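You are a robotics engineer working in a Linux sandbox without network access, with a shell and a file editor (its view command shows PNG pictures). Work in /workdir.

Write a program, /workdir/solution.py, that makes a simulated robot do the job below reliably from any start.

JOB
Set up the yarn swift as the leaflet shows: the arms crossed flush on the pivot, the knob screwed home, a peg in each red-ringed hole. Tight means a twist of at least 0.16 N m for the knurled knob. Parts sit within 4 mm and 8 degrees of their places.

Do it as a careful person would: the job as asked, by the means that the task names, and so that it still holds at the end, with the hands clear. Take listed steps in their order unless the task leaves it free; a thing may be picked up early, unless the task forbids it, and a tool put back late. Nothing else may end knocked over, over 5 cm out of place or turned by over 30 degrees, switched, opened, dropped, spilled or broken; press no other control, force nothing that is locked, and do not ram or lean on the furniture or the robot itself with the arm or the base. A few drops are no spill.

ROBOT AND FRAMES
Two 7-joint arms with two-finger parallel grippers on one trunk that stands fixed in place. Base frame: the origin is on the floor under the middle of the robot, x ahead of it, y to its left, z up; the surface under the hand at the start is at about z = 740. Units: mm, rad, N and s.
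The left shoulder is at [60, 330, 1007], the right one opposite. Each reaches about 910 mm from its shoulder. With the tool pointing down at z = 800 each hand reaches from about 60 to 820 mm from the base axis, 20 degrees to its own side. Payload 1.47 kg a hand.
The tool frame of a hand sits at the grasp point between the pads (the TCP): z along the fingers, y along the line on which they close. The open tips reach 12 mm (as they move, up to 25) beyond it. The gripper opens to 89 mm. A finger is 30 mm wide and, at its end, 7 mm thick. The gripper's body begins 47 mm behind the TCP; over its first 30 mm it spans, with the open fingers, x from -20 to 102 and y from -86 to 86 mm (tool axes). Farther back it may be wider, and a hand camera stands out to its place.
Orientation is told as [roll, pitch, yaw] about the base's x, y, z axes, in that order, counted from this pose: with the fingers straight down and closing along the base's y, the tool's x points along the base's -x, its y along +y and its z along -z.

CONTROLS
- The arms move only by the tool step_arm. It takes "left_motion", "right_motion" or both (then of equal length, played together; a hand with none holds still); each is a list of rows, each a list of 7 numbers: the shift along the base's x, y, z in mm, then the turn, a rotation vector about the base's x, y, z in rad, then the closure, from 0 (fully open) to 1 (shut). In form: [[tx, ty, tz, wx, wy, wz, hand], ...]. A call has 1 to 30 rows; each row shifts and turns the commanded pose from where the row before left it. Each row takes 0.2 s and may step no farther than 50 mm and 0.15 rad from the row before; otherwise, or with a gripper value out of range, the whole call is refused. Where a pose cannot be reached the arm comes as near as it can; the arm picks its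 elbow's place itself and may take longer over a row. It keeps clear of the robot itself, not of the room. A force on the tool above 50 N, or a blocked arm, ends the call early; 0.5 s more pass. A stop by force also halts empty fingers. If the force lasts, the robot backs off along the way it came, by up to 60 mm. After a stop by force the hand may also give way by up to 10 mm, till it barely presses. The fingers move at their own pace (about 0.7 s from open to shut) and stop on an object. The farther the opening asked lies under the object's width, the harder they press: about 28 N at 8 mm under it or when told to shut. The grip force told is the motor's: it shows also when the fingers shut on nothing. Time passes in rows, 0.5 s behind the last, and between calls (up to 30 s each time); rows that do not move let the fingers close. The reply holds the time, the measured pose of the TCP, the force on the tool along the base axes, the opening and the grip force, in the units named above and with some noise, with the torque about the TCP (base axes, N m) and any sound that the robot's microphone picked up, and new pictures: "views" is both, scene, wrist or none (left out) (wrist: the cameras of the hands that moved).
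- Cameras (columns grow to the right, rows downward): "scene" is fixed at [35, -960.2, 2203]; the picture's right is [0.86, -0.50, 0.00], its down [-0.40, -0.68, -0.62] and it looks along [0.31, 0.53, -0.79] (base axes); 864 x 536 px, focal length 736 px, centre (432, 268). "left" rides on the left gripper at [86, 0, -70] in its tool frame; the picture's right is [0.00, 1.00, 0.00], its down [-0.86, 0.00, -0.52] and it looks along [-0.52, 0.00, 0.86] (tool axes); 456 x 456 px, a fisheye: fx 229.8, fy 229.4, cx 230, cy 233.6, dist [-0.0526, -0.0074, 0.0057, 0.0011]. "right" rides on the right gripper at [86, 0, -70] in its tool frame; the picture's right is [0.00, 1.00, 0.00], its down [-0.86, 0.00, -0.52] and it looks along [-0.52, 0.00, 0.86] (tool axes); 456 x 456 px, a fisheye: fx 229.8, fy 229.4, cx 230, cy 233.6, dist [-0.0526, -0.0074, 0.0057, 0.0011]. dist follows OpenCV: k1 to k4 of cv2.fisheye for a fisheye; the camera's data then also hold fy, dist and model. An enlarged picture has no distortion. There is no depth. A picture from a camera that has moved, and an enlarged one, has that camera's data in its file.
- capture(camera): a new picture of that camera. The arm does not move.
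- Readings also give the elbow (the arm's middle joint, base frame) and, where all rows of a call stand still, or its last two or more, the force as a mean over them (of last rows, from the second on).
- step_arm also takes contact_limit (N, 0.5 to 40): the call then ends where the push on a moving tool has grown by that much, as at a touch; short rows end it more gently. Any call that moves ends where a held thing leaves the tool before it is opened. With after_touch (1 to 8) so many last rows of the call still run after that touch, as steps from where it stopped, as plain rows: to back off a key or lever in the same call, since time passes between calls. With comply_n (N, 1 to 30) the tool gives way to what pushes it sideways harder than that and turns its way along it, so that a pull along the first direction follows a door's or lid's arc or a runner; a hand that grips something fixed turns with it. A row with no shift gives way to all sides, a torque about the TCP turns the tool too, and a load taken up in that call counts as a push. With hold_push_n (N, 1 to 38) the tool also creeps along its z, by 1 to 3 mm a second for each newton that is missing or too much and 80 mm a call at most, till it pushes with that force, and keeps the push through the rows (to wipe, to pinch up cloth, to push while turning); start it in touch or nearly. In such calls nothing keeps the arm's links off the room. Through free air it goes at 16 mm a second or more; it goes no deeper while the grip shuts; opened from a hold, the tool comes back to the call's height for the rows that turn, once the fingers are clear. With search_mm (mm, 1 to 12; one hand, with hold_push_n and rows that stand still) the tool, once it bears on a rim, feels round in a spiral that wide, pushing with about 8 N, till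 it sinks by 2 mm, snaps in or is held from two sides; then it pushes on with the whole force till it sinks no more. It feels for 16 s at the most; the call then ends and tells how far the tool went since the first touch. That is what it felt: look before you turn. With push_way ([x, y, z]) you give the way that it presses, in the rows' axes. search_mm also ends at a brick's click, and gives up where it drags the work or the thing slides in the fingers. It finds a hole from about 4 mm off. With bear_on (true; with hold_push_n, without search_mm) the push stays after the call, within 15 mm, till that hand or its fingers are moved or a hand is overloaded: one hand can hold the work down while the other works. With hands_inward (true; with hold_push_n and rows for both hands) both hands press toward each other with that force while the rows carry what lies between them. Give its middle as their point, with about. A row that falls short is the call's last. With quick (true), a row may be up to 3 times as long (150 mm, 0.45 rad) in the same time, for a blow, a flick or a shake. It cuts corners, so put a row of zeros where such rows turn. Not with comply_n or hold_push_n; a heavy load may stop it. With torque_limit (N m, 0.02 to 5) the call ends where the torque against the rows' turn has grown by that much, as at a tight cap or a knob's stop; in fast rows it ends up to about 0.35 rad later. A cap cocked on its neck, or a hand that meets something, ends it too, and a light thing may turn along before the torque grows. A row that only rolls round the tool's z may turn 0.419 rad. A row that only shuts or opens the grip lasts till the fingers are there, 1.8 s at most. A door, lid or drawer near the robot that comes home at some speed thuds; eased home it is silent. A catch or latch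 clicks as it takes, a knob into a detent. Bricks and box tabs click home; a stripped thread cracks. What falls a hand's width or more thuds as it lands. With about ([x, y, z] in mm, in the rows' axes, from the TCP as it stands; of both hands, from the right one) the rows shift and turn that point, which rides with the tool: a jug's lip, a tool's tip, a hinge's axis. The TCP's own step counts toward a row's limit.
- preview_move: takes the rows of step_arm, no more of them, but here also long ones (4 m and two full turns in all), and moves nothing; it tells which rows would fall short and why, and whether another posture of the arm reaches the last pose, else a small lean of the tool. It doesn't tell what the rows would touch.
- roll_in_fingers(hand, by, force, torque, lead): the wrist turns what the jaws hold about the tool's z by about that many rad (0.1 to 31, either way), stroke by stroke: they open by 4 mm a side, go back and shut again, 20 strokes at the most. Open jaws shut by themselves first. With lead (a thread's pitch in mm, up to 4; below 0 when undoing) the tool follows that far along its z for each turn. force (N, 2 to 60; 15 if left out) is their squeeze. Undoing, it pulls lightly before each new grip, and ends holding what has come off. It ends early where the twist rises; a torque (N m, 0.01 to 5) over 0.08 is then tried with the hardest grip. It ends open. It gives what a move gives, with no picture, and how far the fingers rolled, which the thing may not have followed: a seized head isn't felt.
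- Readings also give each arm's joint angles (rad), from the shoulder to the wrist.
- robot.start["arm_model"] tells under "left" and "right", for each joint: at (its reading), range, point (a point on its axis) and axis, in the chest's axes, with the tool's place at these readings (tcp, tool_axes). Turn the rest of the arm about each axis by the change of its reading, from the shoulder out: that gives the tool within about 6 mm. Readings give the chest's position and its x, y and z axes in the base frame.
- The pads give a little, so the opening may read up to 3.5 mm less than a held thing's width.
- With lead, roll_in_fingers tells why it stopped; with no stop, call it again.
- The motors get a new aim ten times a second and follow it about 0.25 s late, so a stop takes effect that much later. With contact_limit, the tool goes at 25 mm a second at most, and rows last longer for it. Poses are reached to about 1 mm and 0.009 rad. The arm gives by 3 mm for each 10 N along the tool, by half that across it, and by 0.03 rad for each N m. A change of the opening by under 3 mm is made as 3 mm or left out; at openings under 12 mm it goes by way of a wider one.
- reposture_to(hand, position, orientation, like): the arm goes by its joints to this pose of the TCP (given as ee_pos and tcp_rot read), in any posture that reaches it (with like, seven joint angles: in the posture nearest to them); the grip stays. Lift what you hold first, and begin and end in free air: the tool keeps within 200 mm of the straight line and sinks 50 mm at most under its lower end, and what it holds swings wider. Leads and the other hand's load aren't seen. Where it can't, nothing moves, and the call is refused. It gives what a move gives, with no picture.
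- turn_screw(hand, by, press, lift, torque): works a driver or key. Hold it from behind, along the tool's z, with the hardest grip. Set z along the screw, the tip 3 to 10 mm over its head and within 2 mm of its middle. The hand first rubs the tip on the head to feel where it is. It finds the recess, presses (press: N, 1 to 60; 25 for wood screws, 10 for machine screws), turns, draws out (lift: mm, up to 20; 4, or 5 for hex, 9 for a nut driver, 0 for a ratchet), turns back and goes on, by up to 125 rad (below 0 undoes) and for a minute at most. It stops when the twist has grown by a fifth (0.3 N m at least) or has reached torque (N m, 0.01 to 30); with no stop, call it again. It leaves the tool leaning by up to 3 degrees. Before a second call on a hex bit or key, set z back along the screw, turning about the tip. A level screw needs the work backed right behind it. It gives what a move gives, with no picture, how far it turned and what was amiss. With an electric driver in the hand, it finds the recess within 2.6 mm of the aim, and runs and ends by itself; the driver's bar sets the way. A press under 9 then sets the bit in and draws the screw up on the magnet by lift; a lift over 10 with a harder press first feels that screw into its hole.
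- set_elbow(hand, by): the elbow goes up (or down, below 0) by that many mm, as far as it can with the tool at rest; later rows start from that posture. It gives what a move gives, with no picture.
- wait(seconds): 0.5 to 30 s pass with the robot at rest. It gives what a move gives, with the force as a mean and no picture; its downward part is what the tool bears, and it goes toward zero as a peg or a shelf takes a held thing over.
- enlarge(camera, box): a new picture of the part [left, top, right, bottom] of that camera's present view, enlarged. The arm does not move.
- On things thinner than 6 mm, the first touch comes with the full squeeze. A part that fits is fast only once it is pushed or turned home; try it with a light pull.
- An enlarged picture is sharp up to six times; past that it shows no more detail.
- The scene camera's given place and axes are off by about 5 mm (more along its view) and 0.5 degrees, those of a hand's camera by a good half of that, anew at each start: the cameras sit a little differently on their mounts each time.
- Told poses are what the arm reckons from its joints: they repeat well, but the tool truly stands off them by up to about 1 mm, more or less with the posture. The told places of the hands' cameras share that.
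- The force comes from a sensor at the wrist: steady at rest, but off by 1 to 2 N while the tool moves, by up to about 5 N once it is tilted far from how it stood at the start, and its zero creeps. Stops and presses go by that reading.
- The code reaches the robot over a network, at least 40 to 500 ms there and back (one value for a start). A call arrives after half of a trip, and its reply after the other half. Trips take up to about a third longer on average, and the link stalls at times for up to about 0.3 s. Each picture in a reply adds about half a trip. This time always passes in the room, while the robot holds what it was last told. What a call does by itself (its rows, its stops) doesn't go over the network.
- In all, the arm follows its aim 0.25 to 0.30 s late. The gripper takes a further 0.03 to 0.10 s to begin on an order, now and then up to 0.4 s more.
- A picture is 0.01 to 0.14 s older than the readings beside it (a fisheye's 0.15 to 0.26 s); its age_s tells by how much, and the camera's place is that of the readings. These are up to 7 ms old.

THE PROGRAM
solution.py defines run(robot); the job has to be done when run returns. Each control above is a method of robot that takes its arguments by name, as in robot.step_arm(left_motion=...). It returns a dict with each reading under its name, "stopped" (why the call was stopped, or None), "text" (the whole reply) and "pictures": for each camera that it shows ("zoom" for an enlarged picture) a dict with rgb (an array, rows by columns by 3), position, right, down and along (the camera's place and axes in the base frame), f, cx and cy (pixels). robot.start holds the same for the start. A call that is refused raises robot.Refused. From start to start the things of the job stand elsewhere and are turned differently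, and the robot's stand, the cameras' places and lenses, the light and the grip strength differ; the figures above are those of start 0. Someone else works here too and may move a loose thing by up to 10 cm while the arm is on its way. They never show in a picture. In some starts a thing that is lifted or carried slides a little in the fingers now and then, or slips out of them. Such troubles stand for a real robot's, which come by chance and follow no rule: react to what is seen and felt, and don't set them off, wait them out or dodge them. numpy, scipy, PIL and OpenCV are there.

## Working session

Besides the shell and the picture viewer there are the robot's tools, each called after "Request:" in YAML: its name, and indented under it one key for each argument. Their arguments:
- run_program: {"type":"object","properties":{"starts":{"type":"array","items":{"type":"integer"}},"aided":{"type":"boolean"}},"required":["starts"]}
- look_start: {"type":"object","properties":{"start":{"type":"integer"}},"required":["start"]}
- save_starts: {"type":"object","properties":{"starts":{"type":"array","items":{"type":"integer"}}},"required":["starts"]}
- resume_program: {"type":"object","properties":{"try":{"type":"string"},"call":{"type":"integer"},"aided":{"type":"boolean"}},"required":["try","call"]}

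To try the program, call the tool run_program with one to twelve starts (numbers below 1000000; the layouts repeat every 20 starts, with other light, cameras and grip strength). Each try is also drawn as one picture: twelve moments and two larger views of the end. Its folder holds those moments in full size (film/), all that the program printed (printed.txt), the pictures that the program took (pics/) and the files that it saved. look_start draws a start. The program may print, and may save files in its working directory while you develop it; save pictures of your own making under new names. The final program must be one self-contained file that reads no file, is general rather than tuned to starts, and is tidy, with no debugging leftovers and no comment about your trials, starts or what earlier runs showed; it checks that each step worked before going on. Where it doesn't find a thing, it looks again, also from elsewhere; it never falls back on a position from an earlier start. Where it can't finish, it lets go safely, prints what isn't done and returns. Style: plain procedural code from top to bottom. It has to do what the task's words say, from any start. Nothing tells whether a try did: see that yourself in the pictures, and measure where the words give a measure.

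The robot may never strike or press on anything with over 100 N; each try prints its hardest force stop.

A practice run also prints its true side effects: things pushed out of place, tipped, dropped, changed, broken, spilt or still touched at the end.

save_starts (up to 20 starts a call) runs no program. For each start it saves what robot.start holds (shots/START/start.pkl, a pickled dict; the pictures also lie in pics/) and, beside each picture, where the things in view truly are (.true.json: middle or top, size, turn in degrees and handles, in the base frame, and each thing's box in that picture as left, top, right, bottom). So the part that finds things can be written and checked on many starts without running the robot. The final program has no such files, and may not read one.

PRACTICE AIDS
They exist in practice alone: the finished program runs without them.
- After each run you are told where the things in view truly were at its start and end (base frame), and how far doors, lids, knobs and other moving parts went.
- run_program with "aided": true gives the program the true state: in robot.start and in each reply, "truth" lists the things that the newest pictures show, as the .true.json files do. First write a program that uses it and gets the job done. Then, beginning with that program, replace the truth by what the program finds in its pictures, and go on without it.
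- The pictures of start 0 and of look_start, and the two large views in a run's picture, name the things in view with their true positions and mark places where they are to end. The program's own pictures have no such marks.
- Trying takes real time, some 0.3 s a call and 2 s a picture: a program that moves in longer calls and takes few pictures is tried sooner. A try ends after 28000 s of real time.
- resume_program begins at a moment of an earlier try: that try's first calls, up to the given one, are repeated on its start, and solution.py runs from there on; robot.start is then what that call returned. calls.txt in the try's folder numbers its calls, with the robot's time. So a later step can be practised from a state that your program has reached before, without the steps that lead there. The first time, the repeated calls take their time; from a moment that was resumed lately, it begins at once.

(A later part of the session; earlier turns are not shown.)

```bash
cd /workdir; ls runs | tail -15; ls runs/040_start113; wc -l dev/src/*; cat dev/build.sh; cat dev/src/10_robot.py dev/src/20_parts.py
```

```text
037_start114
038_start114
039_start114
040_start112
040_start113
040_start115
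040_start116
040_start117
040_start118
040_start119
040_start120
040_start121
040_start125
040_start134
040_start137
calls.txt
film
film.png
log.pkl
log.txt
pics
printed.txt
solution.py
  285 dev/src/10_robot.py
  131 dev/src/20_parts.py
   81 dev/src/30_fit.py
  132 dev/src/35_find.py
  313 dev/src/40_plan.py
  292 dev/src/50_look.py
  493 dev/src/60_job.py
 1727 total
#!/bin/bash
# build.sh [dev [extra python]]
cd /workdir/dev; cat src/*.py > ../solution.py; [ "$1" = dev ] && { cat spy.py; echo "$2"; } >> ../solution.py; python -m py_compile ../solution.py && wc -l ../solution.py
"""Assemble the yarn swift: dark arm, pale arm, knob, then a peg in each ringed hole."""
import itertools

import cv2
import numpy as np
from scipy.ndimage import gaussian_filter1d
from scipy.optimize import least_squares
from scipy.spatial.transform import Rotation

HANDS = ('left', 'right')
UP = np.array([0.0, 0.0, 1.0])
TABLE = 740.0

# The robot (mm, rad).
TOOL_DOWN = np.diag([-1.0, 1.0, -1.0])
FULL_OPEN = 88.9
WRIST_BEHIND, WRIST_ASIDE, WRIST_REACH = 246.6, 76.3, 638.0
TWIST_RANGE = 2.6

state = {}


class Trouble(Exception):
    """A step did not work out."""


# ---------------------------------------------------------------- geometry

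def frame(position=(0, 0, 0), axes=np.eye(3)):
    pose = np.eye(4)
    pose[:3, :3], pose[:3, 3] = axes, position
    return pose


def turn(vector):
    return Rotation.from_rotvec(vector).as_matrix()


def turn_vector(axes):
    return Rotation.from_matrix(axes).as_rotvec()


def unit(vector):
    return vector / (np.linalg.norm(vector, axis=-1, keepdims=True) + 1e-12)


def heading(angle):
    return np.array([np.cos(angle), np.sin(angle), 0.0])


def bearing(vector):
    return np.arctan2(vector[1], vector[0])


def wrap(angle, period=2 * np.pi):
    return (angle + period / 2) % period - period / 2


def to_world(pose, points):
    return np.asarray(points) @ pose[:3, :3].T + pose[:3, 3]


def to_local(pose, points):
    return (np.asarray(points) - pose[:3, 3]) @ pose[:3, :3]


def shifted(pose, shift):
    return frame(pose[:3, 3] + shift, pose[:3, :3])


def spun(pose, angle):
    """The pose turned about its own z."""
    return pose @ frame(axes=turn(UP * angle))


def circled(pose, middle, angle):
    """The pose turned about the vertical through a point."""
    return frame(middle + turn(UP * angle) @ (pose[:3, 3] - middle), turn(UP * angle) @ pose[:3, :3])


def at_height(pose, height):
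    return frame([*pose[:2, 3], height], pose[:3, :3])


def apart(one, other):
    """Level distance between two poses."""
    return np.linalg.norm(one[:2, 3] - other[:2, 3])


def swing_between(start, end):
    """The shortest turn that takes one unit vector to another, as a rotation vector."""
    cross = np.cross(start, end)
    return unit(cross) * np.arctan2(np.linalg.norm(cross), start @ end)


def tool_axes(facing, lean=0.0):
    """Fingers down, the camera on the side `facing`; a lean raises the camera."""
    return turn(UP * (facing + np.pi)) @ TOOL_DOWN @ turn([0, lean, 0])


# ---------------------------------------------------------------- the arms

def wrist_line(hand, pose):
    """From the shoulder to where the tool's axis passes the wrist."""
    return pose[:3, 3] - WRIST_BEHIND * pose[:3, 2] - state['shoulder'][hand]


def swing_and_twist(hand, pose):
    """The tool's tilt from straight down, and the camera's side counted from straight outward."""
    swing = swing_between(-UP, pose[:3, 2])
    facing = bearing(turn(-swing) @ pose[:3, 0])
    return swing, wrap(facing - bearing(wrist_line(hand, pose)))


def reach_margin(hand, pose):
    """How far (roughly in mm) a tool pose lies inside what the arm does in its plain posture."""
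    line, along = wrist_line(hand, pose), pose[:3, 2]
    stretch = np.linalg.norm(line - WRIST_ASIDE * unit(line - (line @ along) * along))
    level = np.linalg.norm(line[:2])
    twist = swing_and_twist(hand, pose)[1]
    forearm = np.arctan2(line[2], level - WRIST_ASIDE) - np.arccos(min(stretch / 650, 1.0)) - 0.22
    forearm = np.cos(forearm) * heading(bearing(line)) + np.sin(forearm) * UP
    wrist_bend = np.arccos(np.clip(forearm @ along, -1, 1))
    return min(WRIST_REACH - stretch, level - 230, 200 * (TWIST_RANGE - abs(twist)),
               200 * (wrist_bend - 0.3))


def poses_between(hand, start, goal, count, start_twist=None):
    """Poses on the straight way to the goal; the wrist turns through the middle of its range."""
    (swing0, twist0), (swing1, twist1) = swing_and_twist(hand, start), swing_and_twist(hand, goal)
    facing0 = bearing(wrist_line(hand, start)) + (twist0 if start_twist is None else start_twist)
    facing1 = bearing(wrist_line(hand, goal)) + twist1
    return [frame(start[:3, 3] + share * (goal[:3, 3] - start[:3, 3]),
                  turn(swing0 + share * (swing1 - swing0))
                  @ tool_axes(facing0 + share * (facing1 - facing0)))
            for share in np.linspace(0, 1, count + 1)[1:]]


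def read(hand, what):
    return np.array(state['reading'][f'{hand}_{what}'], float)


def tool_pose(hand):
    axes = Rotation.from_euler('xyz', read(hand, 'tcp_rot')).as_matrix() @ TOOL_DOWN
    return frame(read(hand, 'ee_pos'), axes)


def wrist_twist(hand):
    """The twist of the present aim, on the side where the last joint really stands."""
    joint = read(hand, 'joint angles')[6] * (1 if hand == 'left' else -1)
    return joint + wrap(swing_and_twist(hand, state['aim'][hand])[1] - joint)


def play(hand, poses, **options):
    """Lead one hand through the poses, a row each. Tells why it stopped, or None."""
    closure = float(np.clip(1 - state['width'][hand] / FULL_OPEN, 0, 1))
    for first in range(0, len(poses), 30):
        rows, last = [], state['aim'][hand]
        for pose in poses[first:first + 30]:
            step = [*(pose[:3, 3] - last[:3, 3]), *turn_vector(pose[:3, :3] @ last[:3, :3].T)]
            rows.append([round(float(value), 6) + 0.0 for value in step] + [closure])
            last = pose
        reply = state['reading'] = state['robot'].step_arm(**{hand + '_motion': rows}, **options)
        stop = reply['stopped'] or ('out of reach' if 'out of reach' in reply['text'] else None)
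        state['aim'][hand] = tool_pose(hand) if stop else last
        if stop:
            return stop
    return None


def move(hand, *goals, step=35.0, rest=1, **options):
    """Go in straight lines through the tool poses, standing still for `rest` rows at each."""
    start, twist, poses = state['aim'][hand], wrist_twist(hand), []
    for goal in goals:
        way = [start] + poses_between(hand, start, goal, 4, twist)
        angle = max(np.linalg.norm(turn_vector(b[:3, :3] @ a[:3, :3].T)) for a, b in zip(way, way[1:]))
        count = int(np.ceil(max(np.linalg.norm(goal[:3, 3] - start[:3, 3]) / step, 4 * angle / 0.13) - 1e-3))
        if count:
            poses += poses_between(hand, start, goal, count, twist) + [goal] * rest
            start, twist = goal, None
    return play(hand, poses, **options)


def set_fingers(hand, width):
    state['width'][hand] = width
    play(hand, [state['aim'][hand]] * 3)
    return float(read(hand, 'width'))


def finger_reach(width):
    """How far the finger tips stand beyond the TCP at this opening."""
    return np.sqrt(55.0 ** 2 - (width / 2 - 9.0) ** 2) - 30.0


def level_elbow(hand):
    if abs(read(hand, 'joint angles')[2]) > 0.45:
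        state['reading'] = state['robot'].set_elbow(hand=hand, by=200)
        state['aim'][hand] = tool_pose(hand)


def high_pose(hand, azimuth, radius, lean=0.0):
    """A pose high above the table, at a bearing and distance from the shoulder."""
    place = state['shoulder'][hand] + radius * heading(azimuth)
    return frame([place[0], place[1], TABLE + 320], tool_axes(azimuth, lean))


def park_pose(hand):
    return high_pose(hand, 1.0 if hand == 'left' else -1.0, 340)


# ---------------------------------------------------------------- pictures

def camera_pose(picture):
    axes = np.column_stack([picture['right'], picture['down'], picture['along']])
    return frame(picture['position'], Rotation.from_matrix(axes).as_matrix())


def make_view(picture, hand):
    """A picture with its camera's pose, reckoned from the tool's so that pictures and moves agree."""
    view = {key: picture.get(key) for key in ('f', 'fy', 'cx', 'cy', 'dist')}
    told = tool_pose(hand) @ state['mount'][hand]
    view.update(rgb=np.asarray(picture['rgb'], np.float32), told=told, pose=told @ state['camera error'][hand],
                tool=tool_pose(hand), width=float(read(hand, 'width')), held=state['held'].get(hand))
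    return view


def project(view, points):
    """Pixel places of points of the base frame."""
    x, y, z = np.moveaxis(to_local(view['pose'], points), -1, 0)
    if view['dist'] is None:
        scale = 1 / np.maximum(z, 1e-3)
    else:
        radius = np.hypot(x, y) + 1e-9
        angle = np.minimum(np.arctan2(radius, z), 1.5)
        scale = angle * np.polyval([*view['dist'][::-1], 1.0], angle ** 2) / radius
    return np.stack([view['f'] * x * scale + view['cx'],
                     (view['fy'] or view['f']) * y * scale + view['cy']], -1)


def in_picture(view, pixels, margin):
    size = np.array(view['rgb'].shape[1::-1])
    seen = ((pixels > margin) & (pixels < size - 1 - margin)).all(-1)
    if view['dist'] is not None:
        seen &= np.linalg.norm(pixels - [view['cx'], view['cy']], axis=-1) < 1.02 * view['f']
    return seen


def sample(image, pixels):
    return cv2.remap(image, pixels.astype(np.float32), None, cv2.INTER_LINEAR, borderMode=cv2.BORDER_REPLICATE)


def capture(hand):
    return make_view(state['robot'].capture(camera=hand)['pictures'][hand], hand)


def close_up(hand, points):
    """An enlarged picture of the hand's camera that takes in these points."""
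    lens = dict(state['lens'][hand], pose=tool_pose(hand) @ state['mount'][hand] @ state['camera error'][hand])
    size = np.array(lens['rgb'].shape[1::-1])
    pixels = np.clip(project(lens, points), 0.13 * size, 0.87 * size)
    half = max(np.ptp(pixels, axis=0).max() / 2 + 4, size.min() / 12)
    half = min(half, 0.26 * size.min())
    middle = np.clip((pixels.min(0) + pixels.max(0)) / 2, half + 0.08 * size, 0.92 * size - half)
    box = [int(value) for value in (*(middle - half), *(middle + half))]
    return make_view(state['robot'].enlarge(camera=hand, box=box)['pictures']['zoom'], hand)


def connect(robot):
    """Take over the robot's readings, shoulders and cameras as they are at the start."""
    start = robot.start
    chest = frame(start['chest position'], np.array(start['chest axes']).T)
    state.clear()
    state.update({
        'robot': robot, 'reading': start, 'busy': None,            # the last reply; the hand that is not parked
        'aim': {}, 'width': {}, 'held': {}, 'shoulder': {},        # for each hand
        'mount': {}, 'lens': {}, 'calibrated': set(), 'camera error': dict.fromkeys(HANDS, np.eye(4)),
        'swift': frame(-UP * TABLE), 'mounted': [('base', np.eye(4))], 'rings': {}, 'tight': False,
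        'loose': [], 'scenery': [], 'field': ([140, -650], [980, 850]), 'disturbed': False, 'false leads': [],
        'wanted': 'dark arm'})
    for hand in HANDS:
        picture = start['pictures'][hand]
        state['aim'][hand], state['width'][hand] = tool_pose(hand), FULL_OPEN
        state['shoulder'][hand] = to_world(chest, start['arm_model'][hand]['point'][1])
        state['mount'][hand] = np.linalg.inv(tool_pose(hand)) @ camera_pose(picture)
        state['lens'][hand] = make_view(picture, hand)


# ---------------------------------------------------------------- the parts

# Each part's frame has its origin in the middle of its underside (a peg's: at its tip), z up.
ARM_LENGTH, ARM_WIDTH, ARM_HEIGHT, NOTCH = 360.0, 32.0, 18.0, 33.0
PEG_HOLES, PEG_HOLE, PIVOT_HOLE, RING = (85.0, 122.0, 159.0), 10.5, 9.5, (12.6, 19.0)
BASE_RADIUS, HUB_TOP, THREAD_FOOT, THREAD_START, STUD_TOP, PITCH = 81.9, 50.0, 68.5, 76.0, 82.0, 1.25
KNOB_HEIGHT, PEG_LENGTH, PEG_SHAFT, PEG_TIP, HOLDER_FLOOR = 23.0, 106.0, 16.0, 13.0, 7.0
LEAFLET_WIDTH, LEAFLET_DEPTH, LEAFLET_HEIGHT = 420.0, 193.0, 265.0

# Turned parts: (radius, height) from the bottom up.
PROFILES = {
    'base': [(BASE_RADIUS, 0.7), (BASE_RADIUS, 9), (36, 13), (28, 22), (28, HUB_TOP), (4, HUB_TOP),
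             (4, THREAD_FOOT), (4, 80), (3, STUD_TOP)],
    'knob': [(10.8, 0), (10.8, 4), (16.7, 7), (16.7, 20), (14, KNOB_HEIGHT)],
    'peg': [(4, 0), (5, 1.5), (5, PEG_TIP), (8, PEG_TIP), (8, 88), (11, 93), (11, 101), (6, PEG_LENGTH)],
}
ARMS = ('dark arm', 'pale arm')
NOTCH_SIDE = {'dark arm': 1, 'pale arm': -1}

# Where the fingers take a part, how wide it is there, and how far they open for it.
GRIP_POINT = {'knob': (0, 0, 13.5), 'peg': (0, 0, 97), **dict.fromkeys(ARMS, (-42, 0, 9))}
GRIP_WIDTH = {'knob': 34.0, 'peg': 22.0, **dict.fromkeys(ARMS, ARM_WIDTH)}
OPENING = {'knob': 47.0, 'peg': 37.0, **dict.fromkeys(ARMS, 48.0)}

# Where the parts go, in the frame of the swift: the base's, turned with the dark arm.
SEATS = {'dark arm': frame(UP * HUB_TOP), 'pale arm': spun(frame(UP * HUB_TOP), np.pi / 2),
         'knob': frame(UP * THREAD_START)}


def lowest(kind, pose):
    """The height of a part's lowest point."""
    if kind in ARMS:
        corners = [(x, y, z) for x in (-180, 180) for y in (-16, 16) for z in (0, ARM_HEIGHT)]
        return to_world(pose, corners)[:, 2].min()
    return min(pose[2, 3] + height * pose[2, 2] - radius * np.hypot(*pose[2, :2]) for radius, height in PROFILES[kind])


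def roll_of(pose):
    """By how many quarter turns an arm lies rolled over."""
    return round(np.arctan2(pose[2, 1], pose[2, 2]) / (np.pi / 2)) % 4


def rolled(pose, quarters):
    """An arm's pose after rolling it on the spot."""
    middle, axes = UP * ARM_HEIGHT / 2, turn([quarters * np.pi / 2, 0, 0])
    result = pose @ frame(middle - axes @ middle, axes)
    return shifted(result, UP * (lowest(ARMS[0], pose) - lowest(ARMS[0], result)))


def circle(middle, radius, count):
    spokes = np.array([heading(angle) for angle in np.arange(count) * 2 * np.pi / count])
    return np.asarray(middle) + radius * spokes, np.cross(UP, spokes)


def segment(start, end, count):
    start, end = np.array(start, float), np.array(end, float)
    shares = (np.arange(count)[:, None] + 0.5) / count
    return start + shares * (end - start), np.tile(unit(end - start), (count, 1))


def turned_edges(profile, eye):
    """The rims of a turned part, and the outlines of its upright stretches as seen from the eye."""
    edges = [circle(UP * height, radius, int(16 + 1.6 * radius)) for radius, height in profile]
    for (radius, low), (other, high) in zip(profile, profile[1:]):
        if radius == other and np.hypot(*eye[:2]) > 1.5 * radius:
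            for side in (-1, 1):
                spoke = radius * heading(bearing(eye) + side * np.arccos(radius / np.hypot(*eye[:2])))
                edges.append(segment(spoke + UP * low, spoke + UP * high, int(2 + (high - low) / 4)))
    return edges


def arm_edges(kind, up):
    """The rims of the face of an arm that looks up: its outline, its notch, its holes and rings."""
    end, side, gap, half = ARM_LENGTH / 2, ARM_WIDTH / 2, NOTCH / 2, ARM_HEIGHT / 2
    notched = half + half * NOTCH_SIDE[kind]
    if abs(up[1]) > 0.7:
        outline = [(end, ARM_HEIGHT - notched), (end, notched), (gap, notched), (gap, half)]
        corners = np.array([(x, np.sign(up[1]) * side, z) for x, z in outline + [(-x, z) for x, z in outline[::-1]]])
        return [segment(a, b, int(8 + np.linalg.norm(a - b) / 5)) for a, b in zip(corners, np.roll(corners, 1, 0))]
    top = half + half * np.sign(up[2])
    middle = half if top == notched else top
    edges = [circle(UP * middle, PIVOT_HOLE / 2, 24)]
    for way in (-1, 1):
        edges += [segment([way * gap, y, top], [way * end, y, top], 40) for y in (-side, side)]
        edges += [segment([-gap, way * side, middle], [gap, way * side, middle], 8),
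                  segment([way * end, -side, top], [way * end, side, top], 8),
                  segment([way * gap, -side, top], [way * gap, side, top], 12)]
    if top:
        edges += [circle([way * hole, 0, top], PEG_HOLE / 2, 16) for way in (-1, 1) for hole in PEG_HOLES]
        edges += [circle([x, 0, top], size / 2, 24) for x in state['rings'].get(kind, ()) for size in RING]
    return edges


def inside(kind, points, slack=0.0):
    """Which points (in the part's frame) lie within the part, grown by the slack."""
    x, y, z = np.moveaxis(points, -1, 0)
    if kind in PROFILES:
        radii, heights = np.array(PROFILES[kind]).T
        return (np.hypot(x, y) < np.interp(z, heights, radii) + slack) & (z > -slack) & (z < heights[-1] + slack)
    notch = (abs(x) < NOTCH / 2 - slack) & ((z - ARM_HEIGHT / 2) * NOTCH_SIDE[kind] > slack)
    return ((abs(x) < ARM_LENGTH / 2 + slack) & (abs(y) < ARM_WIDTH / 2 + slack)
            & (abs(z - ARM_HEIGHT / 2) < ARM_HEIGHT / 2 + slack) & ~notch)


def behind_gripper(view, points):
    """Which points the fingers or the gripper's body hide from a hand's camera."""
    eye, points = to_local(view['tool'], view['pose'][:3, 3]), to_local(view['tool'], points)
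    rays = points - eye
    hidden = rays[..., 0] < -2.4 * rays[..., 2]
    for x in np.linspace(-16, 16, 5):
        share = (x - eye[0]) / np.minimum(rays[..., 0], -1e-6)
        y, z = eye[1] + share * rays[..., 1], eye[2] + share * rays[..., 2]
        out, back = abs(y) - view['width'] / 2, finger_reach(view['width']) + 1.5 - z
        hidden |= (share < 1) & (back > 0) & (out > -1) & (out < 13 + 0.5 * back)
    return hidden


def visible_edges(view, kind, pose, others=()):
    """Points on the part's edges that the camera can see, and the edges' directions there."""
    eye = to_local(pose, view['pose'][:3, 3])
    edges = turned_edges(PROFILES[kind], eye) if kind in PROFILES else arm_edges(kind, pose[2, :3])
    points, tangents = (np.vstack(column) for column in zip(*edges))
    seen = in_picture(view, project(view, to_world(pose, points)), 8) & ~behind_gripper(view, to_world(pose, points))
    points, tangents = points[seen], tangents[seen]
    rays = points[:, None] + unit(eye - points)[:, None] * np.geomspace(0.5, 160, 90)[:, None]
    hidden = inside(kind, rays, -0.1).any(1)
    for other, place in others:
        hidden |= inside(other, to_local(place, to_world(pose, rays)), 0.7).any(1)
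    return points[~hidden], tangents[~hidden]
```

```bash
cd /workdir; cat dev/src/30_fit.py dev/src/35_find.py
```

```text
# ---------------------------------------------------------------- fitting edges

def edge_peaks(view, pixels, normals, reach):
    """Along each normal, the offsets (px) and strengths (0..1) of the clearest colour steps."""
    offsets = np.arange(-reach, reach + 1.0)
    line = pixels[:, None] + offsets[:, None] * normals[:, None]
    aside = normals[:, None, ::-1] * [1, -1]
    colour = np.mean([sample(view['rgb'], line + shift * aside) for shift in np.linspace(-3, 3, 7)], 0)
    slope = gaussian_filter1d(colour, 1.3, axis=1, order=1)
    grey = slope.mean(-1, keepdims=True)
    size = np.linalg.norm(grey + 3 * (slope - grey), axis=-1) / (colour.mean((1, 2))[:, None] + 30)
    before, here, after = size[:, :-2], size[:, 1:-1], size[:, 2:]
    clear = (here > before) & (here >= after) & (here > 0.012) & in_picture(view, line[:, 1:-1], 5)
    places = offsets[1:-1] + 0.5 * (after - before) / np.maximum(2 * here - before - after, 1e-6)
    strengths = clear * here ** 2 / (here ** 2 + 0.03 ** 2)
    best = np.argsort(-strengths, axis=1)[:, :6]
    return np.take_along_axis(places * clear, best, 1), np.take_along_axis(strengths, best, 1)


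def nudged(pose, change, pivot):
    """The pose shifted and turned along its own axes, about a point of its own."""
    axes = turn(change[3:])
    return pose @ frame(change[:3] + pivot - axes @ pivot, axes)


def fit(view, kind, guess, spread, pivot=(0, 0, 0), others=()):
    """Lay a part's edges on a picture. `spread` is how far the guess may be off (mm, rad) along
    the part's axes; `others` are parts that may hide it. Gives the pose and the share of edges met."""
    spread, pivot, change = np.array(spread, float), np.array(pivot, float), np.zeros(6)
    random, share = np.random.default_rng(0), 0.0
    for search in (1.0, 0.4, 0.15, 0, 0):
        pose = nudged(guess, change * spread, pivot)
        points, tangents = visible_edges(view, kind, pose, others)
        if len(points) < 20:
            return pose, 0.0
        pixels = project(view, to_world(pose, points))
        normals = unit(project(view, to_world(pose, points + 0.1 * tangents)) - pixels)[:, ::-1] * [1, -1]
        moved = [project(view, to_world(nudged(guess, (change + 0.01 * step) * spread, pivot), points))
                 for step in np.eye(6)]
        slopes = ((np.array(moved) - pixels) * normals).sum(-1) / 0.01
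        scatter = search * np.median(np.linalg.norm(slopes, axis=0))
        places, strengths = edge_peaks(view, pixels, normals, int(np.clip(3 * scatter, 7, 140)))
        places = places + (change @ slopes)[:, None]
        pixel = np.linalg.norm(to_world(pose, pivot) - view['pose'][:3, 3]) / view['f']
        trust = min(1.0, 60 / len(points)) / (0.5 ** 2 + (0.15 / pixel) ** 2)

        def agreement(changes, width):
            misses = places - (changes @ slopes)[..., None]
            return strengths * np.exp(-0.5 * (misses / width) ** 2)

        def merit(changes, width):
            return agreement(changes, width).max(-1).mean(-1) - 0.004 * (changes ** 2).sum(-1)

        trials, widths = change[None], [1.5, 1.2, 1.0, 1.0]
        if search:
            widths = np.geomspace(max(scatter / 4, 1.5), 1.5, 8)
            trials = change + search * random.normal(size=(1000, 6)) * np.linspace(0.3, 1.6, 1000)[:, None]
            trials = np.vstack([change, trials[np.argsort(-merit(trials, widths[0]))[:24]]])
        for width in widths:
            weights = agreement(trials, width)
            weights = trust * weights / (weights.sum(-1, keepdims=True) + 0.2)
            normal = np.einsum('tn,in,jn->tij', weights.sum(-1), slopes, slopes) + np.eye(6)
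            trials = np.linalg.solve(normal, ((weights * places).sum(-1) @ slopes.T)[..., None])[..., 0]
        change = trials[np.argmax(merit(trials, 1.5))]
        share = float(agreement(change, 1.5).max(-1).mean())
    return nudged(guess, change * spread, pivot), share


def camera_error(views, places, height):
    """How a camera really sits, from its views of one point at a known height; and the worst miss left."""
    rays = [to_local(view['pose'], place) for view, place in zip(views, places)]

    def misses(values):
        error = frame(values[:3], turn(values[3:6]))
        found = np.array([to_world(view['told'] @ error, ray) for view, ray in zip(views, rays)])
        return np.r_[(found - [*values[6:], height]).ravel(), 0.1 * values[:3], 70 * values[3:6]]

    best = least_squares(misses, [0, 0, 0, 0, 0, 0, *places[0][:2]], x_scale='jac')
    return frame(best.x[:3], turn(best.x[3:6])), abs(best.fun[:-6]).max()


# ---------------------------------------------------------------- finding things

CELL = 3.0
COLOURS = ('wood', 'pale', 'dark', 'red', 'brass', 'light', 'white', 'reddish', 'yellow')


def ramp(values, low, high):
    return np.clip((values - low) / (high - low), 0, 1)


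def colour_maps(view):
    """For each pixel, how much it has of each of the COLOURS, judged against the greys in view:
    the pixels that are tinted like the gripper's body at the foot of the picture."""
    if 'colours' not in view:
        logs = np.log(cv2.GaussianBlur(view['rgb'], (0, 0), 0.6) + 8)
        tints = np.dstack([logs[..., 0] - logs[..., 1], logs[..., 1] - logs[..., 2], logs.mean(-1)])
        rows, columns = tints.shape[:2]
        body = np.median(tints[int(0.86 * rows):int(0.96 * rows), int(0.3 * columns):int(0.7 * columns)], (0, 1))
        upper, usual = tints[:2 * rows // 3], body + (-0.04, 0.02, -0.3)
        grey = (abs(upper - usual) < (0.13, 0.13, 0.8)).all(-1) & (upper[..., 2] > 4.0)
        red, yellow, light = np.moveaxis(tints - (np.median(upper[grey], 0) if grey.any() else usual), -1, 0)
        wood = ramp(red + yellow, 0.15, 0.4) * ramp(red, 0.03, 0.12) * ramp(yellow - red, -0.6, -0.3)
        pale = ramp(yellow - red, -0.08, 0.04)
        glare = ramp(cv2.morphologyEx(light, cv2.MORPH_TOPHAT, np.ones((61, 61))), 0.35, 0.6) * (light > 0.3)
        maps = [wood, wood * pale, wood * (1 - pale), ramp(red - yellow, 0.25, 0.65),
                np.maximum(wood * pale, glare), light / 0.4, np.maximum(light, -0.05) / 0.3 * (1 - wood),
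                ramp(red - yellow, 0.0, 0.6), wood * ramp(yellow - red, 0.08, 0.26)]
        view['colours'] = np.dstack(maps).astype(np.float32)
    return view['colours']


def uncovered(view, things, height):
    """A mask of the picture, 0 where it shows the held part or whatever of the things rises above a height."""
    mask = np.ones(view['rgb'].shape[:2], np.float32)
    held = [(view['held']['kind'], view['tool'] @ view['held']['hold'])] if view['held'] else []
    for kind, pose in held + list(things):
        balls = part_balls(kind)
        for middle, radius in zip(to_world(pose, balls[:, :3]), balls[:, 3]):
            if middle[2] + radius > TABLE + height:
                size = view['f'] * (radius + 4) / np.linalg.norm(middle - view['pose'][:3, 3])
                cv2.circle(mask, project(view, middle).round().astype(int).tolist(), int(size) + 1, 0.0, -1)
    return mask


def top_view(views, grid, height, things=(), floor=0.0):
    """The colours on a level grid at this height above the table, merged from the views that see it."""
    points = np.dstack([grid, np.full(grid.shape[:2], TABLE + height)])
    total, weights = 0.0, 0.0
    for view in views:
        pixels, rays = project(view, points), view['pose'][:3, 3] - points
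        seen = in_picture(view, pixels, 2) & ~behind_gripper(view, points)
        weight = ramp(cv2.distanceTransform(seen.astype(np.uint8), cv2.DIST_L2, 3), 1, 25)
        weight = weight * (100 * rays[..., 2] / (rays ** 2).sum(-1)) ** 3
        free = sample(uncovered(view, things, max(floor + 3, height - 25)), pixels)
        total = total + (weight * free)[..., None] * sample(colour_maps(view), pixels)
        weights = weights + weight * (free + 1e-3)
    with np.errstate(invalid='ignore'):
        return (total / weights[..., None]).astype(np.float32)


def ring_pairs(more, more_height, less, less_height, count=12):
    return list(zip(circle(UP * more_height, more, count)[0], circle(UP * less_height, less, count)[0]))


def pattern(kind):
    """What marks a thing: groups of (colour, pairs), where each pair's first point has more of the
    colour than its second; and the turns about the vertical that are to be tried."""
    if kind == 'base':
        return [('wood', ring_pairs(20, HUB_TOP, 62, 10)), ('light', ring_pairs(92, 10, 72, 10, 16))], [0.0]
    if kind == 'cross':
        arms = [(colour, to_world(seat, pairs)) for arm, seat in state['mounted'] if arm in ARMS
                for colour, pairs in pattern(arm)[0][:2]]
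        return pattern('base')[0][1:] * 2 + arms, np.arange(0, np.pi, 0.04)
    if kind == 'knob':
        pairs = ring_pairs(10, KNOB_HEIGHT, 27, KNOB_HEIGHT, 16)
        groups = [('brass', pairs[first:first + 2]) for first in range(0, 16, 2)]
        return groups + [('pale', ring_pairs(14, KNOB_HEIGHT, 30, KNOB_HEIGHT))], [0.0]
    if kind == 'perched knob':
        return [('yellow', ring_pairs(inner, KNOB_HEIGHT, 26, KNOB_HEIGHT)) for inner in (5, 12)], [0.0]
    if kind == 'peg':
        height = PEG_LENGTH - 7
        return [('red', ring_pairs(6, height, 19, height)), ('red', ring_pairs(0, height, 26, height))], [0.0]
    if kind == 'lying peg':
        shaft = [[([x, 0, 11], [x, side * 17, 11]) for x in (25, 42, 59, 76)] for side in (-1, 1)]
        groups = [('red', ring_pairs(5, 11, 20, 11)), ('red', ring_pairs(0, 11, 26, 11))]
        return groups + [('wood', pairs) for pairs in shaft], np.arange(0, 2 * np.pi, 0.07)
    if kind == 'leaflet':
        half, slope = LEAFLET_WIDTH / 2, LEAFLET_DEPTH / LEAFLET_HEIGHT
        groups = [[([5, y, 0], [-9, y, 0]) for y in np.linspace(10 - half, half - 10, 16)]]
        groups += [[([slope * z + x, way * (half - 5), z], [slope * z + x, way * (half + 9), z])
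                    for z in (0, 40, 80) for x in (8, 20)] for way in (-1, 1)]
        return [('white', pairs) for pairs in groups[:1] + groups], np.arange(-1.2, 1.2, 0.03)
    top, end = ARM_HEIGHT, ARM_LENGTH / 2
    groups = [[([way * x, side * 10, top], [way * x, side * 29, top]) for x in (30, 65, 103, 140, 172) for side in (-1, 1)]
              for way in (-1, 1)]
    groups.append([([way * (end - 7), y, top], [way * (end + 9), y, top]) for way in (-1, 1) for y in (-7, 7)])
    return [(kind.split()[0], pairs) for pairs in groups], np.arange(0, np.pi, 0.04)


def find(views, kind, middle, reach, count=1, floor=0.0, things=()):
    """The likeliest places of a thing within `reach` of a point, as (score from 0 to 1, pose), best first.
    It rests `floor` above the table; `things` are known already and are not to be taken for it."""
    groups, angles = pattern(kind)
    groups = [(COLOURS.index(colour), np.array(pairs, float)) for colour, pairs in groups]
    points = np.vstack([pairs.reshape(-1, 3) for _, pairs in groups])
    rim, cells = int(np.hypot(*points.T[:2]).max() / CELL) + 2, (np.ones(2) * reach / CELL).astype(int)
    axes = [middle[axis] + CELL * np.arange(-cells[axis] - rim, cells[axis] + rim + 1) for axis in (0, 1)]
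    grid = np.dstack(np.meshgrid(*axes, indexing='ij'))
    tops = {height: np.moveaxis(top_view(views, grid, floor + height, things, floor), -1, 0).copy()
            for height in set(points[:, 2])}

    def probe(colour, point):
        row, column = np.round(point[:2] / CELL).astype(int) + rim
        return tops[point[2]][colour, row:row + 2 * cells[0] + 1, column:column + 2 * cells[1] + 1]

    best, best_angle = np.zeros(2 * cells + 1), np.zeros(2 * cells + 1)
    for angle in angles:
        score = 1.0
        for colour, pairs in groups:
            pairs = np.round(pairs @ turn(UP * angle).T, 6)
            steps = sum(np.nan_to_num(np.clip(probe(colour, more) - probe(colour, less), -1, 1), nan=0.2)
                        for more, less in pairs)
            score = score * np.maximum(steps / len(pairs), 0) ** (1 / len(groups))
        best_angle[score > best], best = angle, np.maximum(best, score)
    grid, found = grid[rim:-rim, rim:-rim], []
    for _ in range(count):
        cell = np.unravel_index(np.argmax(best), best.shape)
        found.append((float(best[cell]), frame([*grid[cell], TABLE + floor], turn(UP * best_angle[cell]))))
        best[np.linalg.norm(grid - grid[cell], axis=-1) < (200 if kind == 'leaflet' else 30)] = 0
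    return found
```

```bash
cd /workdir; cat dev/src/40_plan.py
```

```text
# ---------------------------------------------------------------- room to move

# Rough solids of each kind of thing: (round or square, height of the middle, half sizes).
SOLIDS = {
    'base': [(True, 6, (82, 82, 6)), (True, 25, (32, 32, 25)), (True, 66, (4, 4, 16))],
    'knob': [(True, 11.5, (17, 17, 11.5))],
    'peg': [(True, 53, (11, 11, 53))],
    'holder': [(False, 3, (28, 27, 10))],
    'leaflet': [(False, 164, (60, 225, 180))],
    **dict.fromkeys(ARMS, [(False, 9, (180, 16, 9))]),
}

# The ways to grip a part: the tool's lean against the part's own upright, and how far along
# the part from the usual point. Most of them are for parts that have fallen.
SLANTS = (0.6, -0.6, 0.8, -0.8, -0.95, -1.57, 1.57)
GRIPS = {'knob': [(lean, 0) for lean in (0, 0.1, 0.2, -0.3, 0.4, *SLANTS, -2.35, 2.35)],
         'peg': [(lean, 0) for lean in (0, 0.2, -0.3, 0.4)] + [(lean, drop) for drop in (0, 27, 47, 70) for lean in SLANTS],
         **dict.fromkeys(ARMS, [(lean, drop) for drop in (0, 50) for lean in (0, 0.2, -0.3, 0.4, 0.6, 0.8)])}
HOVER = 55.0

# Where each part is held (ahead, aside, up) while the camera looks past it at its seat.
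LOOKOUT = {'knob': (-22, 0, 42), 'peg': (-10, 0, 34), **dict.fromkeys(ARMS, (0, 65, 46))}


def loose_parts(kind):
    return [part for part in state['loose'] if part['kind'] == kind]


def mounted_things(swift=None):
    return [(kind, (state['swift'] if swift is None else swift) @ seat) for kind, seat in state['mounted']]


def things_about(without=None, swift=None):
    """Everything known to stand on the table, as (kind, pose)."""
    loose = [(part['kind'], part['pose']) for part in state['loose'] if part is not without]
    return mounted_things(swift) + loose + state['scenery']


def arms_to_come():
    return [(arm, state['swift'] @ SEATS[arm]) for arm in ARMS if not is_mounted(arm)]


def solids_of(things):
    solids = []
    for kind, pose in things:
        if kind == 'leaflet':
            pose = pose @ frame(axes=turn([0, np.arctan2(LEAFLET_DEPTH, LEAFLET_HEIGHT), 0])) @ frame([45, 0, 0])
        solids += [(is_round, pose @ frame(UP * middle), np.array(half, float)) for is_round, middle, half in SOLIDS[kind]]
    return solids


def gripper_balls(width):
    """Balls (x, y, z, radius) that cover the hand, the finger tips first."""
    tip, side = finger_reach(width), width / 2
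    pairs = [(8, side + 5, tip - 8, 8), (-8, side + 5, tip - 8, 8), (7, side + 6, tip - 24, 10),
             (-7, side + 6, tip - 24, 10), (0, side + 7, -20, 16), (0, side + 21, -38, 17),
             (0, side / 2 + 53, -55, 14), (10, 30, -66, 23), (-10, 30, -66, 23), (0, 22, -110, 41)]
    singles = [(10, 0, -66, 23), (-10, 0, -66, 23), (-42, 0, -99, 27), (88, 0, -82, 29), (56, 0, -108, 22),
               (0, 0, -160, 54), (0, 0, -225, 62)]
    return np.array([(x, way * y, z, radius) for x, y, z, radius in pairs for way in (-1, 1)] + singles, float)


def part_balls(kind):
    if kind in ARMS:
        return np.array([(x, y, 9, 11) for x in np.linspace(-172, 172, 21) for y in (-7, 7)], float)
    if kind == 'peg':
        return np.array([(0, 0, z, 11) for z in np.linspace(9, 97, 7)], float)
    return np.array([(0, 0, 13, 18) if kind == 'knob' else (0, 0, 32, 34)], float)


def room(poses, balls, solids):
    """The least gap between the solids and the balls, over all these poses of the balls' frame."""
    middles = np.array([to_world(pose, balls[:, :3]) for pose in poses])
    gap = 100.0
    for is_round, pose, half in solids:
        local = abs(to_local(pose, middles))
        if is_round:
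            local[..., 0], local[..., 1] = np.hypot(local[..., 0], local[..., 1]), 0
        gap = min(gap, (np.linalg.norm(np.maximum(local - half, 0), axis=-1) - balls[:, 3]).min())
    return gap


def pose_cost(hand, pose, width, solids, floor, rise=HOVER):
    """How awkward it is to come down on a tool pose from above; infinite where it can't be done."""
    if pose[2, 2] > -0.5:
        return np.inf
    margin = min(reach_margin(hand, pose), reach_margin(hand, shifted(pose, UP * rise)))
    balls = gripper_balls(width)
    if margin < 0 or (to_world(pose, balls[4:, :3])[:, 2] - balls[4:, 3]).min() < floor + 2:
        return np.inf
    solids = [solid for solid in solids if solid[1][2, 3] + abs(solid[1][2, :3]) @ solid[2] > floor + 1]
    gap = room([shifted(pose, UP * lift) for lift in np.linspace(0, rise, 4)], balls, solids)
    if gap < 1.5:
        return np.inf
    return 15 / (margin + 10) + 6 / (gap + 2) + 0.1 * abs(swing_and_twist(hand, pose)[1])


def spins(kind, pose):
    """The poses in which a part looks just the same."""
    if kind in ARMS:
        return [pose, spun(pose, np.pi)]
    if abs(pose[2, 2]) < 0.9:
        pose = spun(pose, bearing(-pose[2, :3]))
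        return [pose, spun(pose, np.pi)]
    return [spun(pose, angle) for angle in np.arange(24) * np.pi / 12]


def grip_point(kind, drop):
    return GRIP_POINT[kind] - drop * (heading(0) if kind in ARMS else UP)


def grasp_pose(kind, pose, lean, drop=0):
    """The tool pose that takes a part in this way, the finger tips clear of what it rests on."""
    tip, point = finger_reach(GRIP_WIDTH[kind]), to_world(pose, grip_point(kind, drop))
    roll = roll_of(pose) if kind in ARMS else 0
    axes = pose[:3, :3] @ turn([-roll * np.pi / 2, 0, 0]) @ tool_axes(0, lean)
    point[2] += 15 * (roll % 2)
    tool = frame(point - (tip - 12) * axes[:, 2], axes)
    corners = to_world(tool, [(x, y, tip - 3) for x in (-12, 12) for y in (-20, 20)])
    tool[2, 3] += max(0.0, lowest(kind, pose) + 5.5 - corners[:, 2].min())
    x, _, z = to_local(tool, point)
    return tool if abs(x) < 10 and z < tip - 2.5 and axes[2, 2] < -0.5 else None


def grasps_of(kind, pose, style):
    """All grasps of a part in one of its GRIPS, each with the like-looking pose that it belongs to."""
    return [(grasp, same) for same in spins(kind, pose) if (grasp := grasp_pose(kind, same, *style)) is not None]


def best_way(part, seat, things):
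    """The handiest way to bring a part to its seat, as (cost, hand, grasp pose, style of grip)."""
    kind, solids = part['kind'], solids_of(things)
    floor, best = lowest(kind, part['pose']), (np.inf, None, None, None)
    overhead = solids_of([(other, pose) for other, pose in things if other in ARMS and lowest(other, pose) > floor + 15])
    if room([shifted(part['pose'], UP * lift) for lift in (20, 40, 60)], part_balls(kind), overhead) < 2:
        return best
    for (lean, drop), hand in itertools.product(GRIPS[kind], HANDS):
        extra = 2 * abs(lean) + drop / 80 + 1.5 * (drop > 0) + 0.3 * (hand != state['busy'])
        if extra < best[0]:
            grasps = grasps_of(kind, part['pose'], (lean, drop))
            costs = [extra + pose_cost(hand, grasp, OPENING[kind], solids, floor) for grasp, _ in grasps]
            for index in np.argsort(costs)[:2]:
                grasp, pose = grasps[index]
                hold = np.linalg.inv(grasp) @ pose
                if costs[index] < best[0]:
                    cost = costs[index] + best_put(hand, kind, hold, seat, solids)[0]
                    best = (cost, hand, grasp, (lean, drop)) if cost < best[0] else best
    return best


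def best_put(hand, kind, hold, seat, solids):
    """The handiest tool pose that sets a held part in its seat, and its cost."""
    options = []
    for pose in spins(kind, seat):
        tool = pose @ np.linalg.inv(hold)
        cost = pose_cost(hand, tool, OPENING[kind], solids, lowest(kind, seat))
        if kind == 'peg':
            cost += 0.3 * abs(unit(tool[:2, 0]) @ unit(seat[:2, 3] - state['swift'][:2, 3]))
        options.append((cost, tool))
    return min(options, key=lambda option: option[0])


def cross_room(swift, kinds, without=None):
    """The gap between these arms, seated on a swift, and the things round it."""
    around = [(part['kind'], part['pose']) for part in state['loose'] if part is not without] + state['scenery']
    return room([swift @ SEATS[kind] for kind in kinds], part_balls(ARMS[0]), solids_of(around))


def plan_step(kind, seat, swift):
    """The handiest way to bring a loose part of this kind to a seat on the swift, and that part."""
    options = [((np.inf, None, None, None), None)]
    for part in loose_parts(kind):
        if kind not in ARMS or cross_room(swift, [kind], part) > -2:
            options.append((best_way(part, swift @ seat, things_about(part, swift)), part))
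    return min(options, key=lambda option: option[0][0])


def hand_balls(hand):
    """Balls that cover the hand and what it holds."""
    balls, held = gripper_balls(state['width'][hand]), state['held'].get(hand)
    if not held:
        return balls
    own = part_balls(held['kind'])
    return np.vstack([balls, np.c_[to_world(held['hold'], own[:, :3]), own[:, 3]]])


def lookout(hand, put, solids):
    """A tool pose beside and above the one that seats the held part, from which the camera sees past it."""
    options, offset = [], np.subtract(LOOKOUT[state['held'][hand]['kind']], (30 * max(put[2, 0], 0), 0, 0))
    for side, rise in itertools.product((-1, 1), (1, 1.65)):
        stand = shifted(put, turn(UP * bearing(put[:3, 0])) @ (offset * (1, side, rise)))
        gap = room([stand] + poses_between(hand, stand, at_height(put, stand[2, 3]), 4), hand_balls(hand), solids)
        cost = 10 * max(0, 8 - gap) + 2 * max(0, 10 - reach_margin(hand, stand)) + 20 * rise
        options.append((cost + apart(stand, state['aim'][hand]) / 30, stand))
    return min(options, key=lambda option: option[0])[1]


def plan_route(hand, goal):
    """Way points to a tool pose: up only as far as need be, across, and down."""
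    start, balls, solids = state['aim'][hand], hand_balls(hand), solids_of(things_about())
    solids.append((False, frame(UP * (TABLE - 50)), np.array([3000, 3000, 50])))
    floor = min(start[2, 3], goal[2, 3]) if hand in state['held'] or apart(start, goal) < 130 else TABLE + 190
    inward = unit((state['shoulder'][hand] - (start[:3, 3] + goal[:3, 3]) / 2) * [1, 1, 0])
    choices = itertools.product((0, 15, 35, 60, 100, 150, 210, -30, -60), (0, 90, 180, -90), (0, 50))
    ends, best = min(8.0, room([start, goal], balls, solids) - 0.5), (-np.inf, None)
    for lift, detour, tuck in sorted(choices, key=lambda choice: abs(choice[0]) + 0.4 * abs(choice[1]) + 2 * choice[2]):
        low, high = (shifted(at_height(pose, max(pose[2, 3], floor + lift)), tuck * inward) for pose in (start, goal))
        middle = shifted(poses_between(hand, low, high, 2, wrist_twist(hand))[0], detour * inward)
        way = [low] + poses_between(hand, low, middle, 10, wrist_twist(hand)) + poses_between(hand, middle, high, 10)
        if tuck:
            way += poses_between(hand, start, low, 4) + poses_between(hand, goal, high, 4)
        margin = min(room(way, balls, solids) - ends, min(reach_margin(hand, pose) for pose in way[1:]) + 8)
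        if margin > best[0]:
            best = (margin, [low] + [middle] * (detour != 0) + [high, goal])
        if margin >= 0:
            break
    if best[0] < -6:
        raise Trouble('no clear way for the hand')
    return best[1]


def backed(pose):
    """A tool pose drawn back along the fingers."""
    return pose @ frame(-UP * 80)


def meeting(giver, taker, hold):
    """Where one hand can pass an upside-down arm to the other, both level and facing each other.
    Gives the two tool poses; `hold` is how the taker is to have the arm."""
    solids, (low, high), options = solids_of(things_about()), state['field'], []
    side = turn([np.pi / 2 if taker == 'right' else -np.pi / 2, 0, 0])
    for x, y, angle in itertools.product(np.arange(380, 640, 40), np.arange(-240, 300, 40), np.linspace(-0.6, 0.6, 5)):
        arm = frame([x, y, TABLE + 215], turn(UP * angle) @ side)
        poses = {giver: arm @ np.linalg.inv(state['held'][giver]['hold']), taker: arm @ np.linalg.inv(hold)}
        margin = min(reach_margin(hand, pose) for hand in HANDS for pose in (poses[hand], backed(poses[hand])))
        if margin > 20:
            gap = min(room([arm], part_balls(ARMS[0]), solids), room(poses.values(), gripper_balls(60), solids))
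            stray = np.linalg.norm(arm[:2, 3] - np.clip(arm[:2, 3], low + 40, high))
            options += [(stray + 3 * abs(angle) - min(margin, 90) - min(gap, 40), poses[giver], poses[taker])] * bool(gap > 15)
    if not options:
        raise Trouble('the hands have no room to meet')
    return min(options, key=lambda option: option[0])[1:]


def roomiest_cross():
    """The swift, turned so that its cross will leave the most room for all the steps."""
    best = (np.inf, state['swift'])
    for angle in np.arange(0, np.pi, np.pi / 24):
        swift = spun(state['swift'], angle)
        cost = 30 / (max(cross_room(swift, ARMS), 0) + 0.3)
        for index, kind in enumerate(ARMS + ('knob',)):
            arms = [(arm, swift @ SEATS[arm]) for arm in ARMS[:index]]
            for part in loose_parts(kind):
                things = [thing for thing in things_about(part) if thing[0] not in ARMS[:index]] + arms
                cost += min(best_way(part, swift @ SEATS[kind], things)[0], 20) if cost < best[0] else 0
        best = min(best, (cost, swift), key=lambda option: option[0])
    return best[1]


def lifting_cost(kind, swift):
    """How awkward it is to lift a loose part of this kind at all."""
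    return min(best_way(part, part['pose'], things_about(part, swift))[0] for part in loose_parts(kind))


def helpful_spin(kind, seat):
    """An angle by which the mounted cross can be spun to bring a seat in reach or to uncover a part."""
    arms, options = [arm for arm in ARMS if is_mounted(arm)], [(np.inf, 0)]
    covered = not np.isfinite(lifting_cost(kind, state['swift']))
    for way in (-1, 1) if arms else ():
        least = min(4.0, cross_room(state['swift'], arms) - 1)
        for angle in way * np.arange(0.15, np.pi, 0.15):
            swift = spun(state['swift'], angle)
            if cross_room(swift, arms) < least:
                break
            options.append((plan_step(kind, seat, swift)[0][0] + abs(angle), angle))
            if covered:
                options.append((lifting_cost(kind, swift) + 3 + abs(angle), angle))
    cost, angle = min(options)
    if not np.isfinite(cost):
        raise Trouble(f'no hand can bring the {kind} to its place')
    return angle


def resting_places(kind, pose, things):
    """Poses on the table for a part that are clear of the things, the roomy and near ones first.
    A turned part that is not upright is laid on its side."""
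    axes = turn(UP * bearing(pose[:3, 0]))
    if kind in ARMS:
        axes = axes @ turn([roll_of(pose) * np.pi / 2, 0, 0])
    elif pose[2, 2] < 0.9:
        axes = turn([0, np.pi / 2 - 0.037 * (kind == 'peg'), 0])
    rest = frame(-axes @ part_balls(kind)[:, :3].mean(0), axes)
    rest = shifted(rest, UP * (TABLE - lowest(kind, rest)))
    solids, (low, high) = solids_of(things), state['field']
    spots = [np.array([x, y, 0]) for x in np.arange(low[0], high[0], 40) for y in np.arange(low[1], high[1], 40)]
    spots.sort(key=lambda spot: np.linalg.norm(spot - pose[:3, 3]))
    angles = np.arange(0, np.pi, np.pi / 8) if kind in ARMS else [0] if axes[2, 2] > 0.9 else np.arange(8) * np.pi / 4
    for (least, most), spot, angle in itertools.product(((30, np.inf), (14, 30)), spots, angles):
        place = shifted(circled(rest, np.zeros(3), angle), spot)
        if least < room([place], part_balls(kind), solids) <= most:
            yield place


def handy_places(part, seat):
    """Free poses on the table from which a part can be brought to its seat; an arm lies right side up in them."""
    kind = part['kind']
    things = things_about(part) + ([] if kind in ARMS else arms_to_come())
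    pose = rolled(part['pose'], -roll_of(part['pose'])) if kind in ARMS else part['pose']
    for place in itertools.islice(resting_places(kind, pose, things), 600):
        if best_way(dict(part, pose=place), state['swift'] @ seat, things)[0] < 4.5:
            yield place
```

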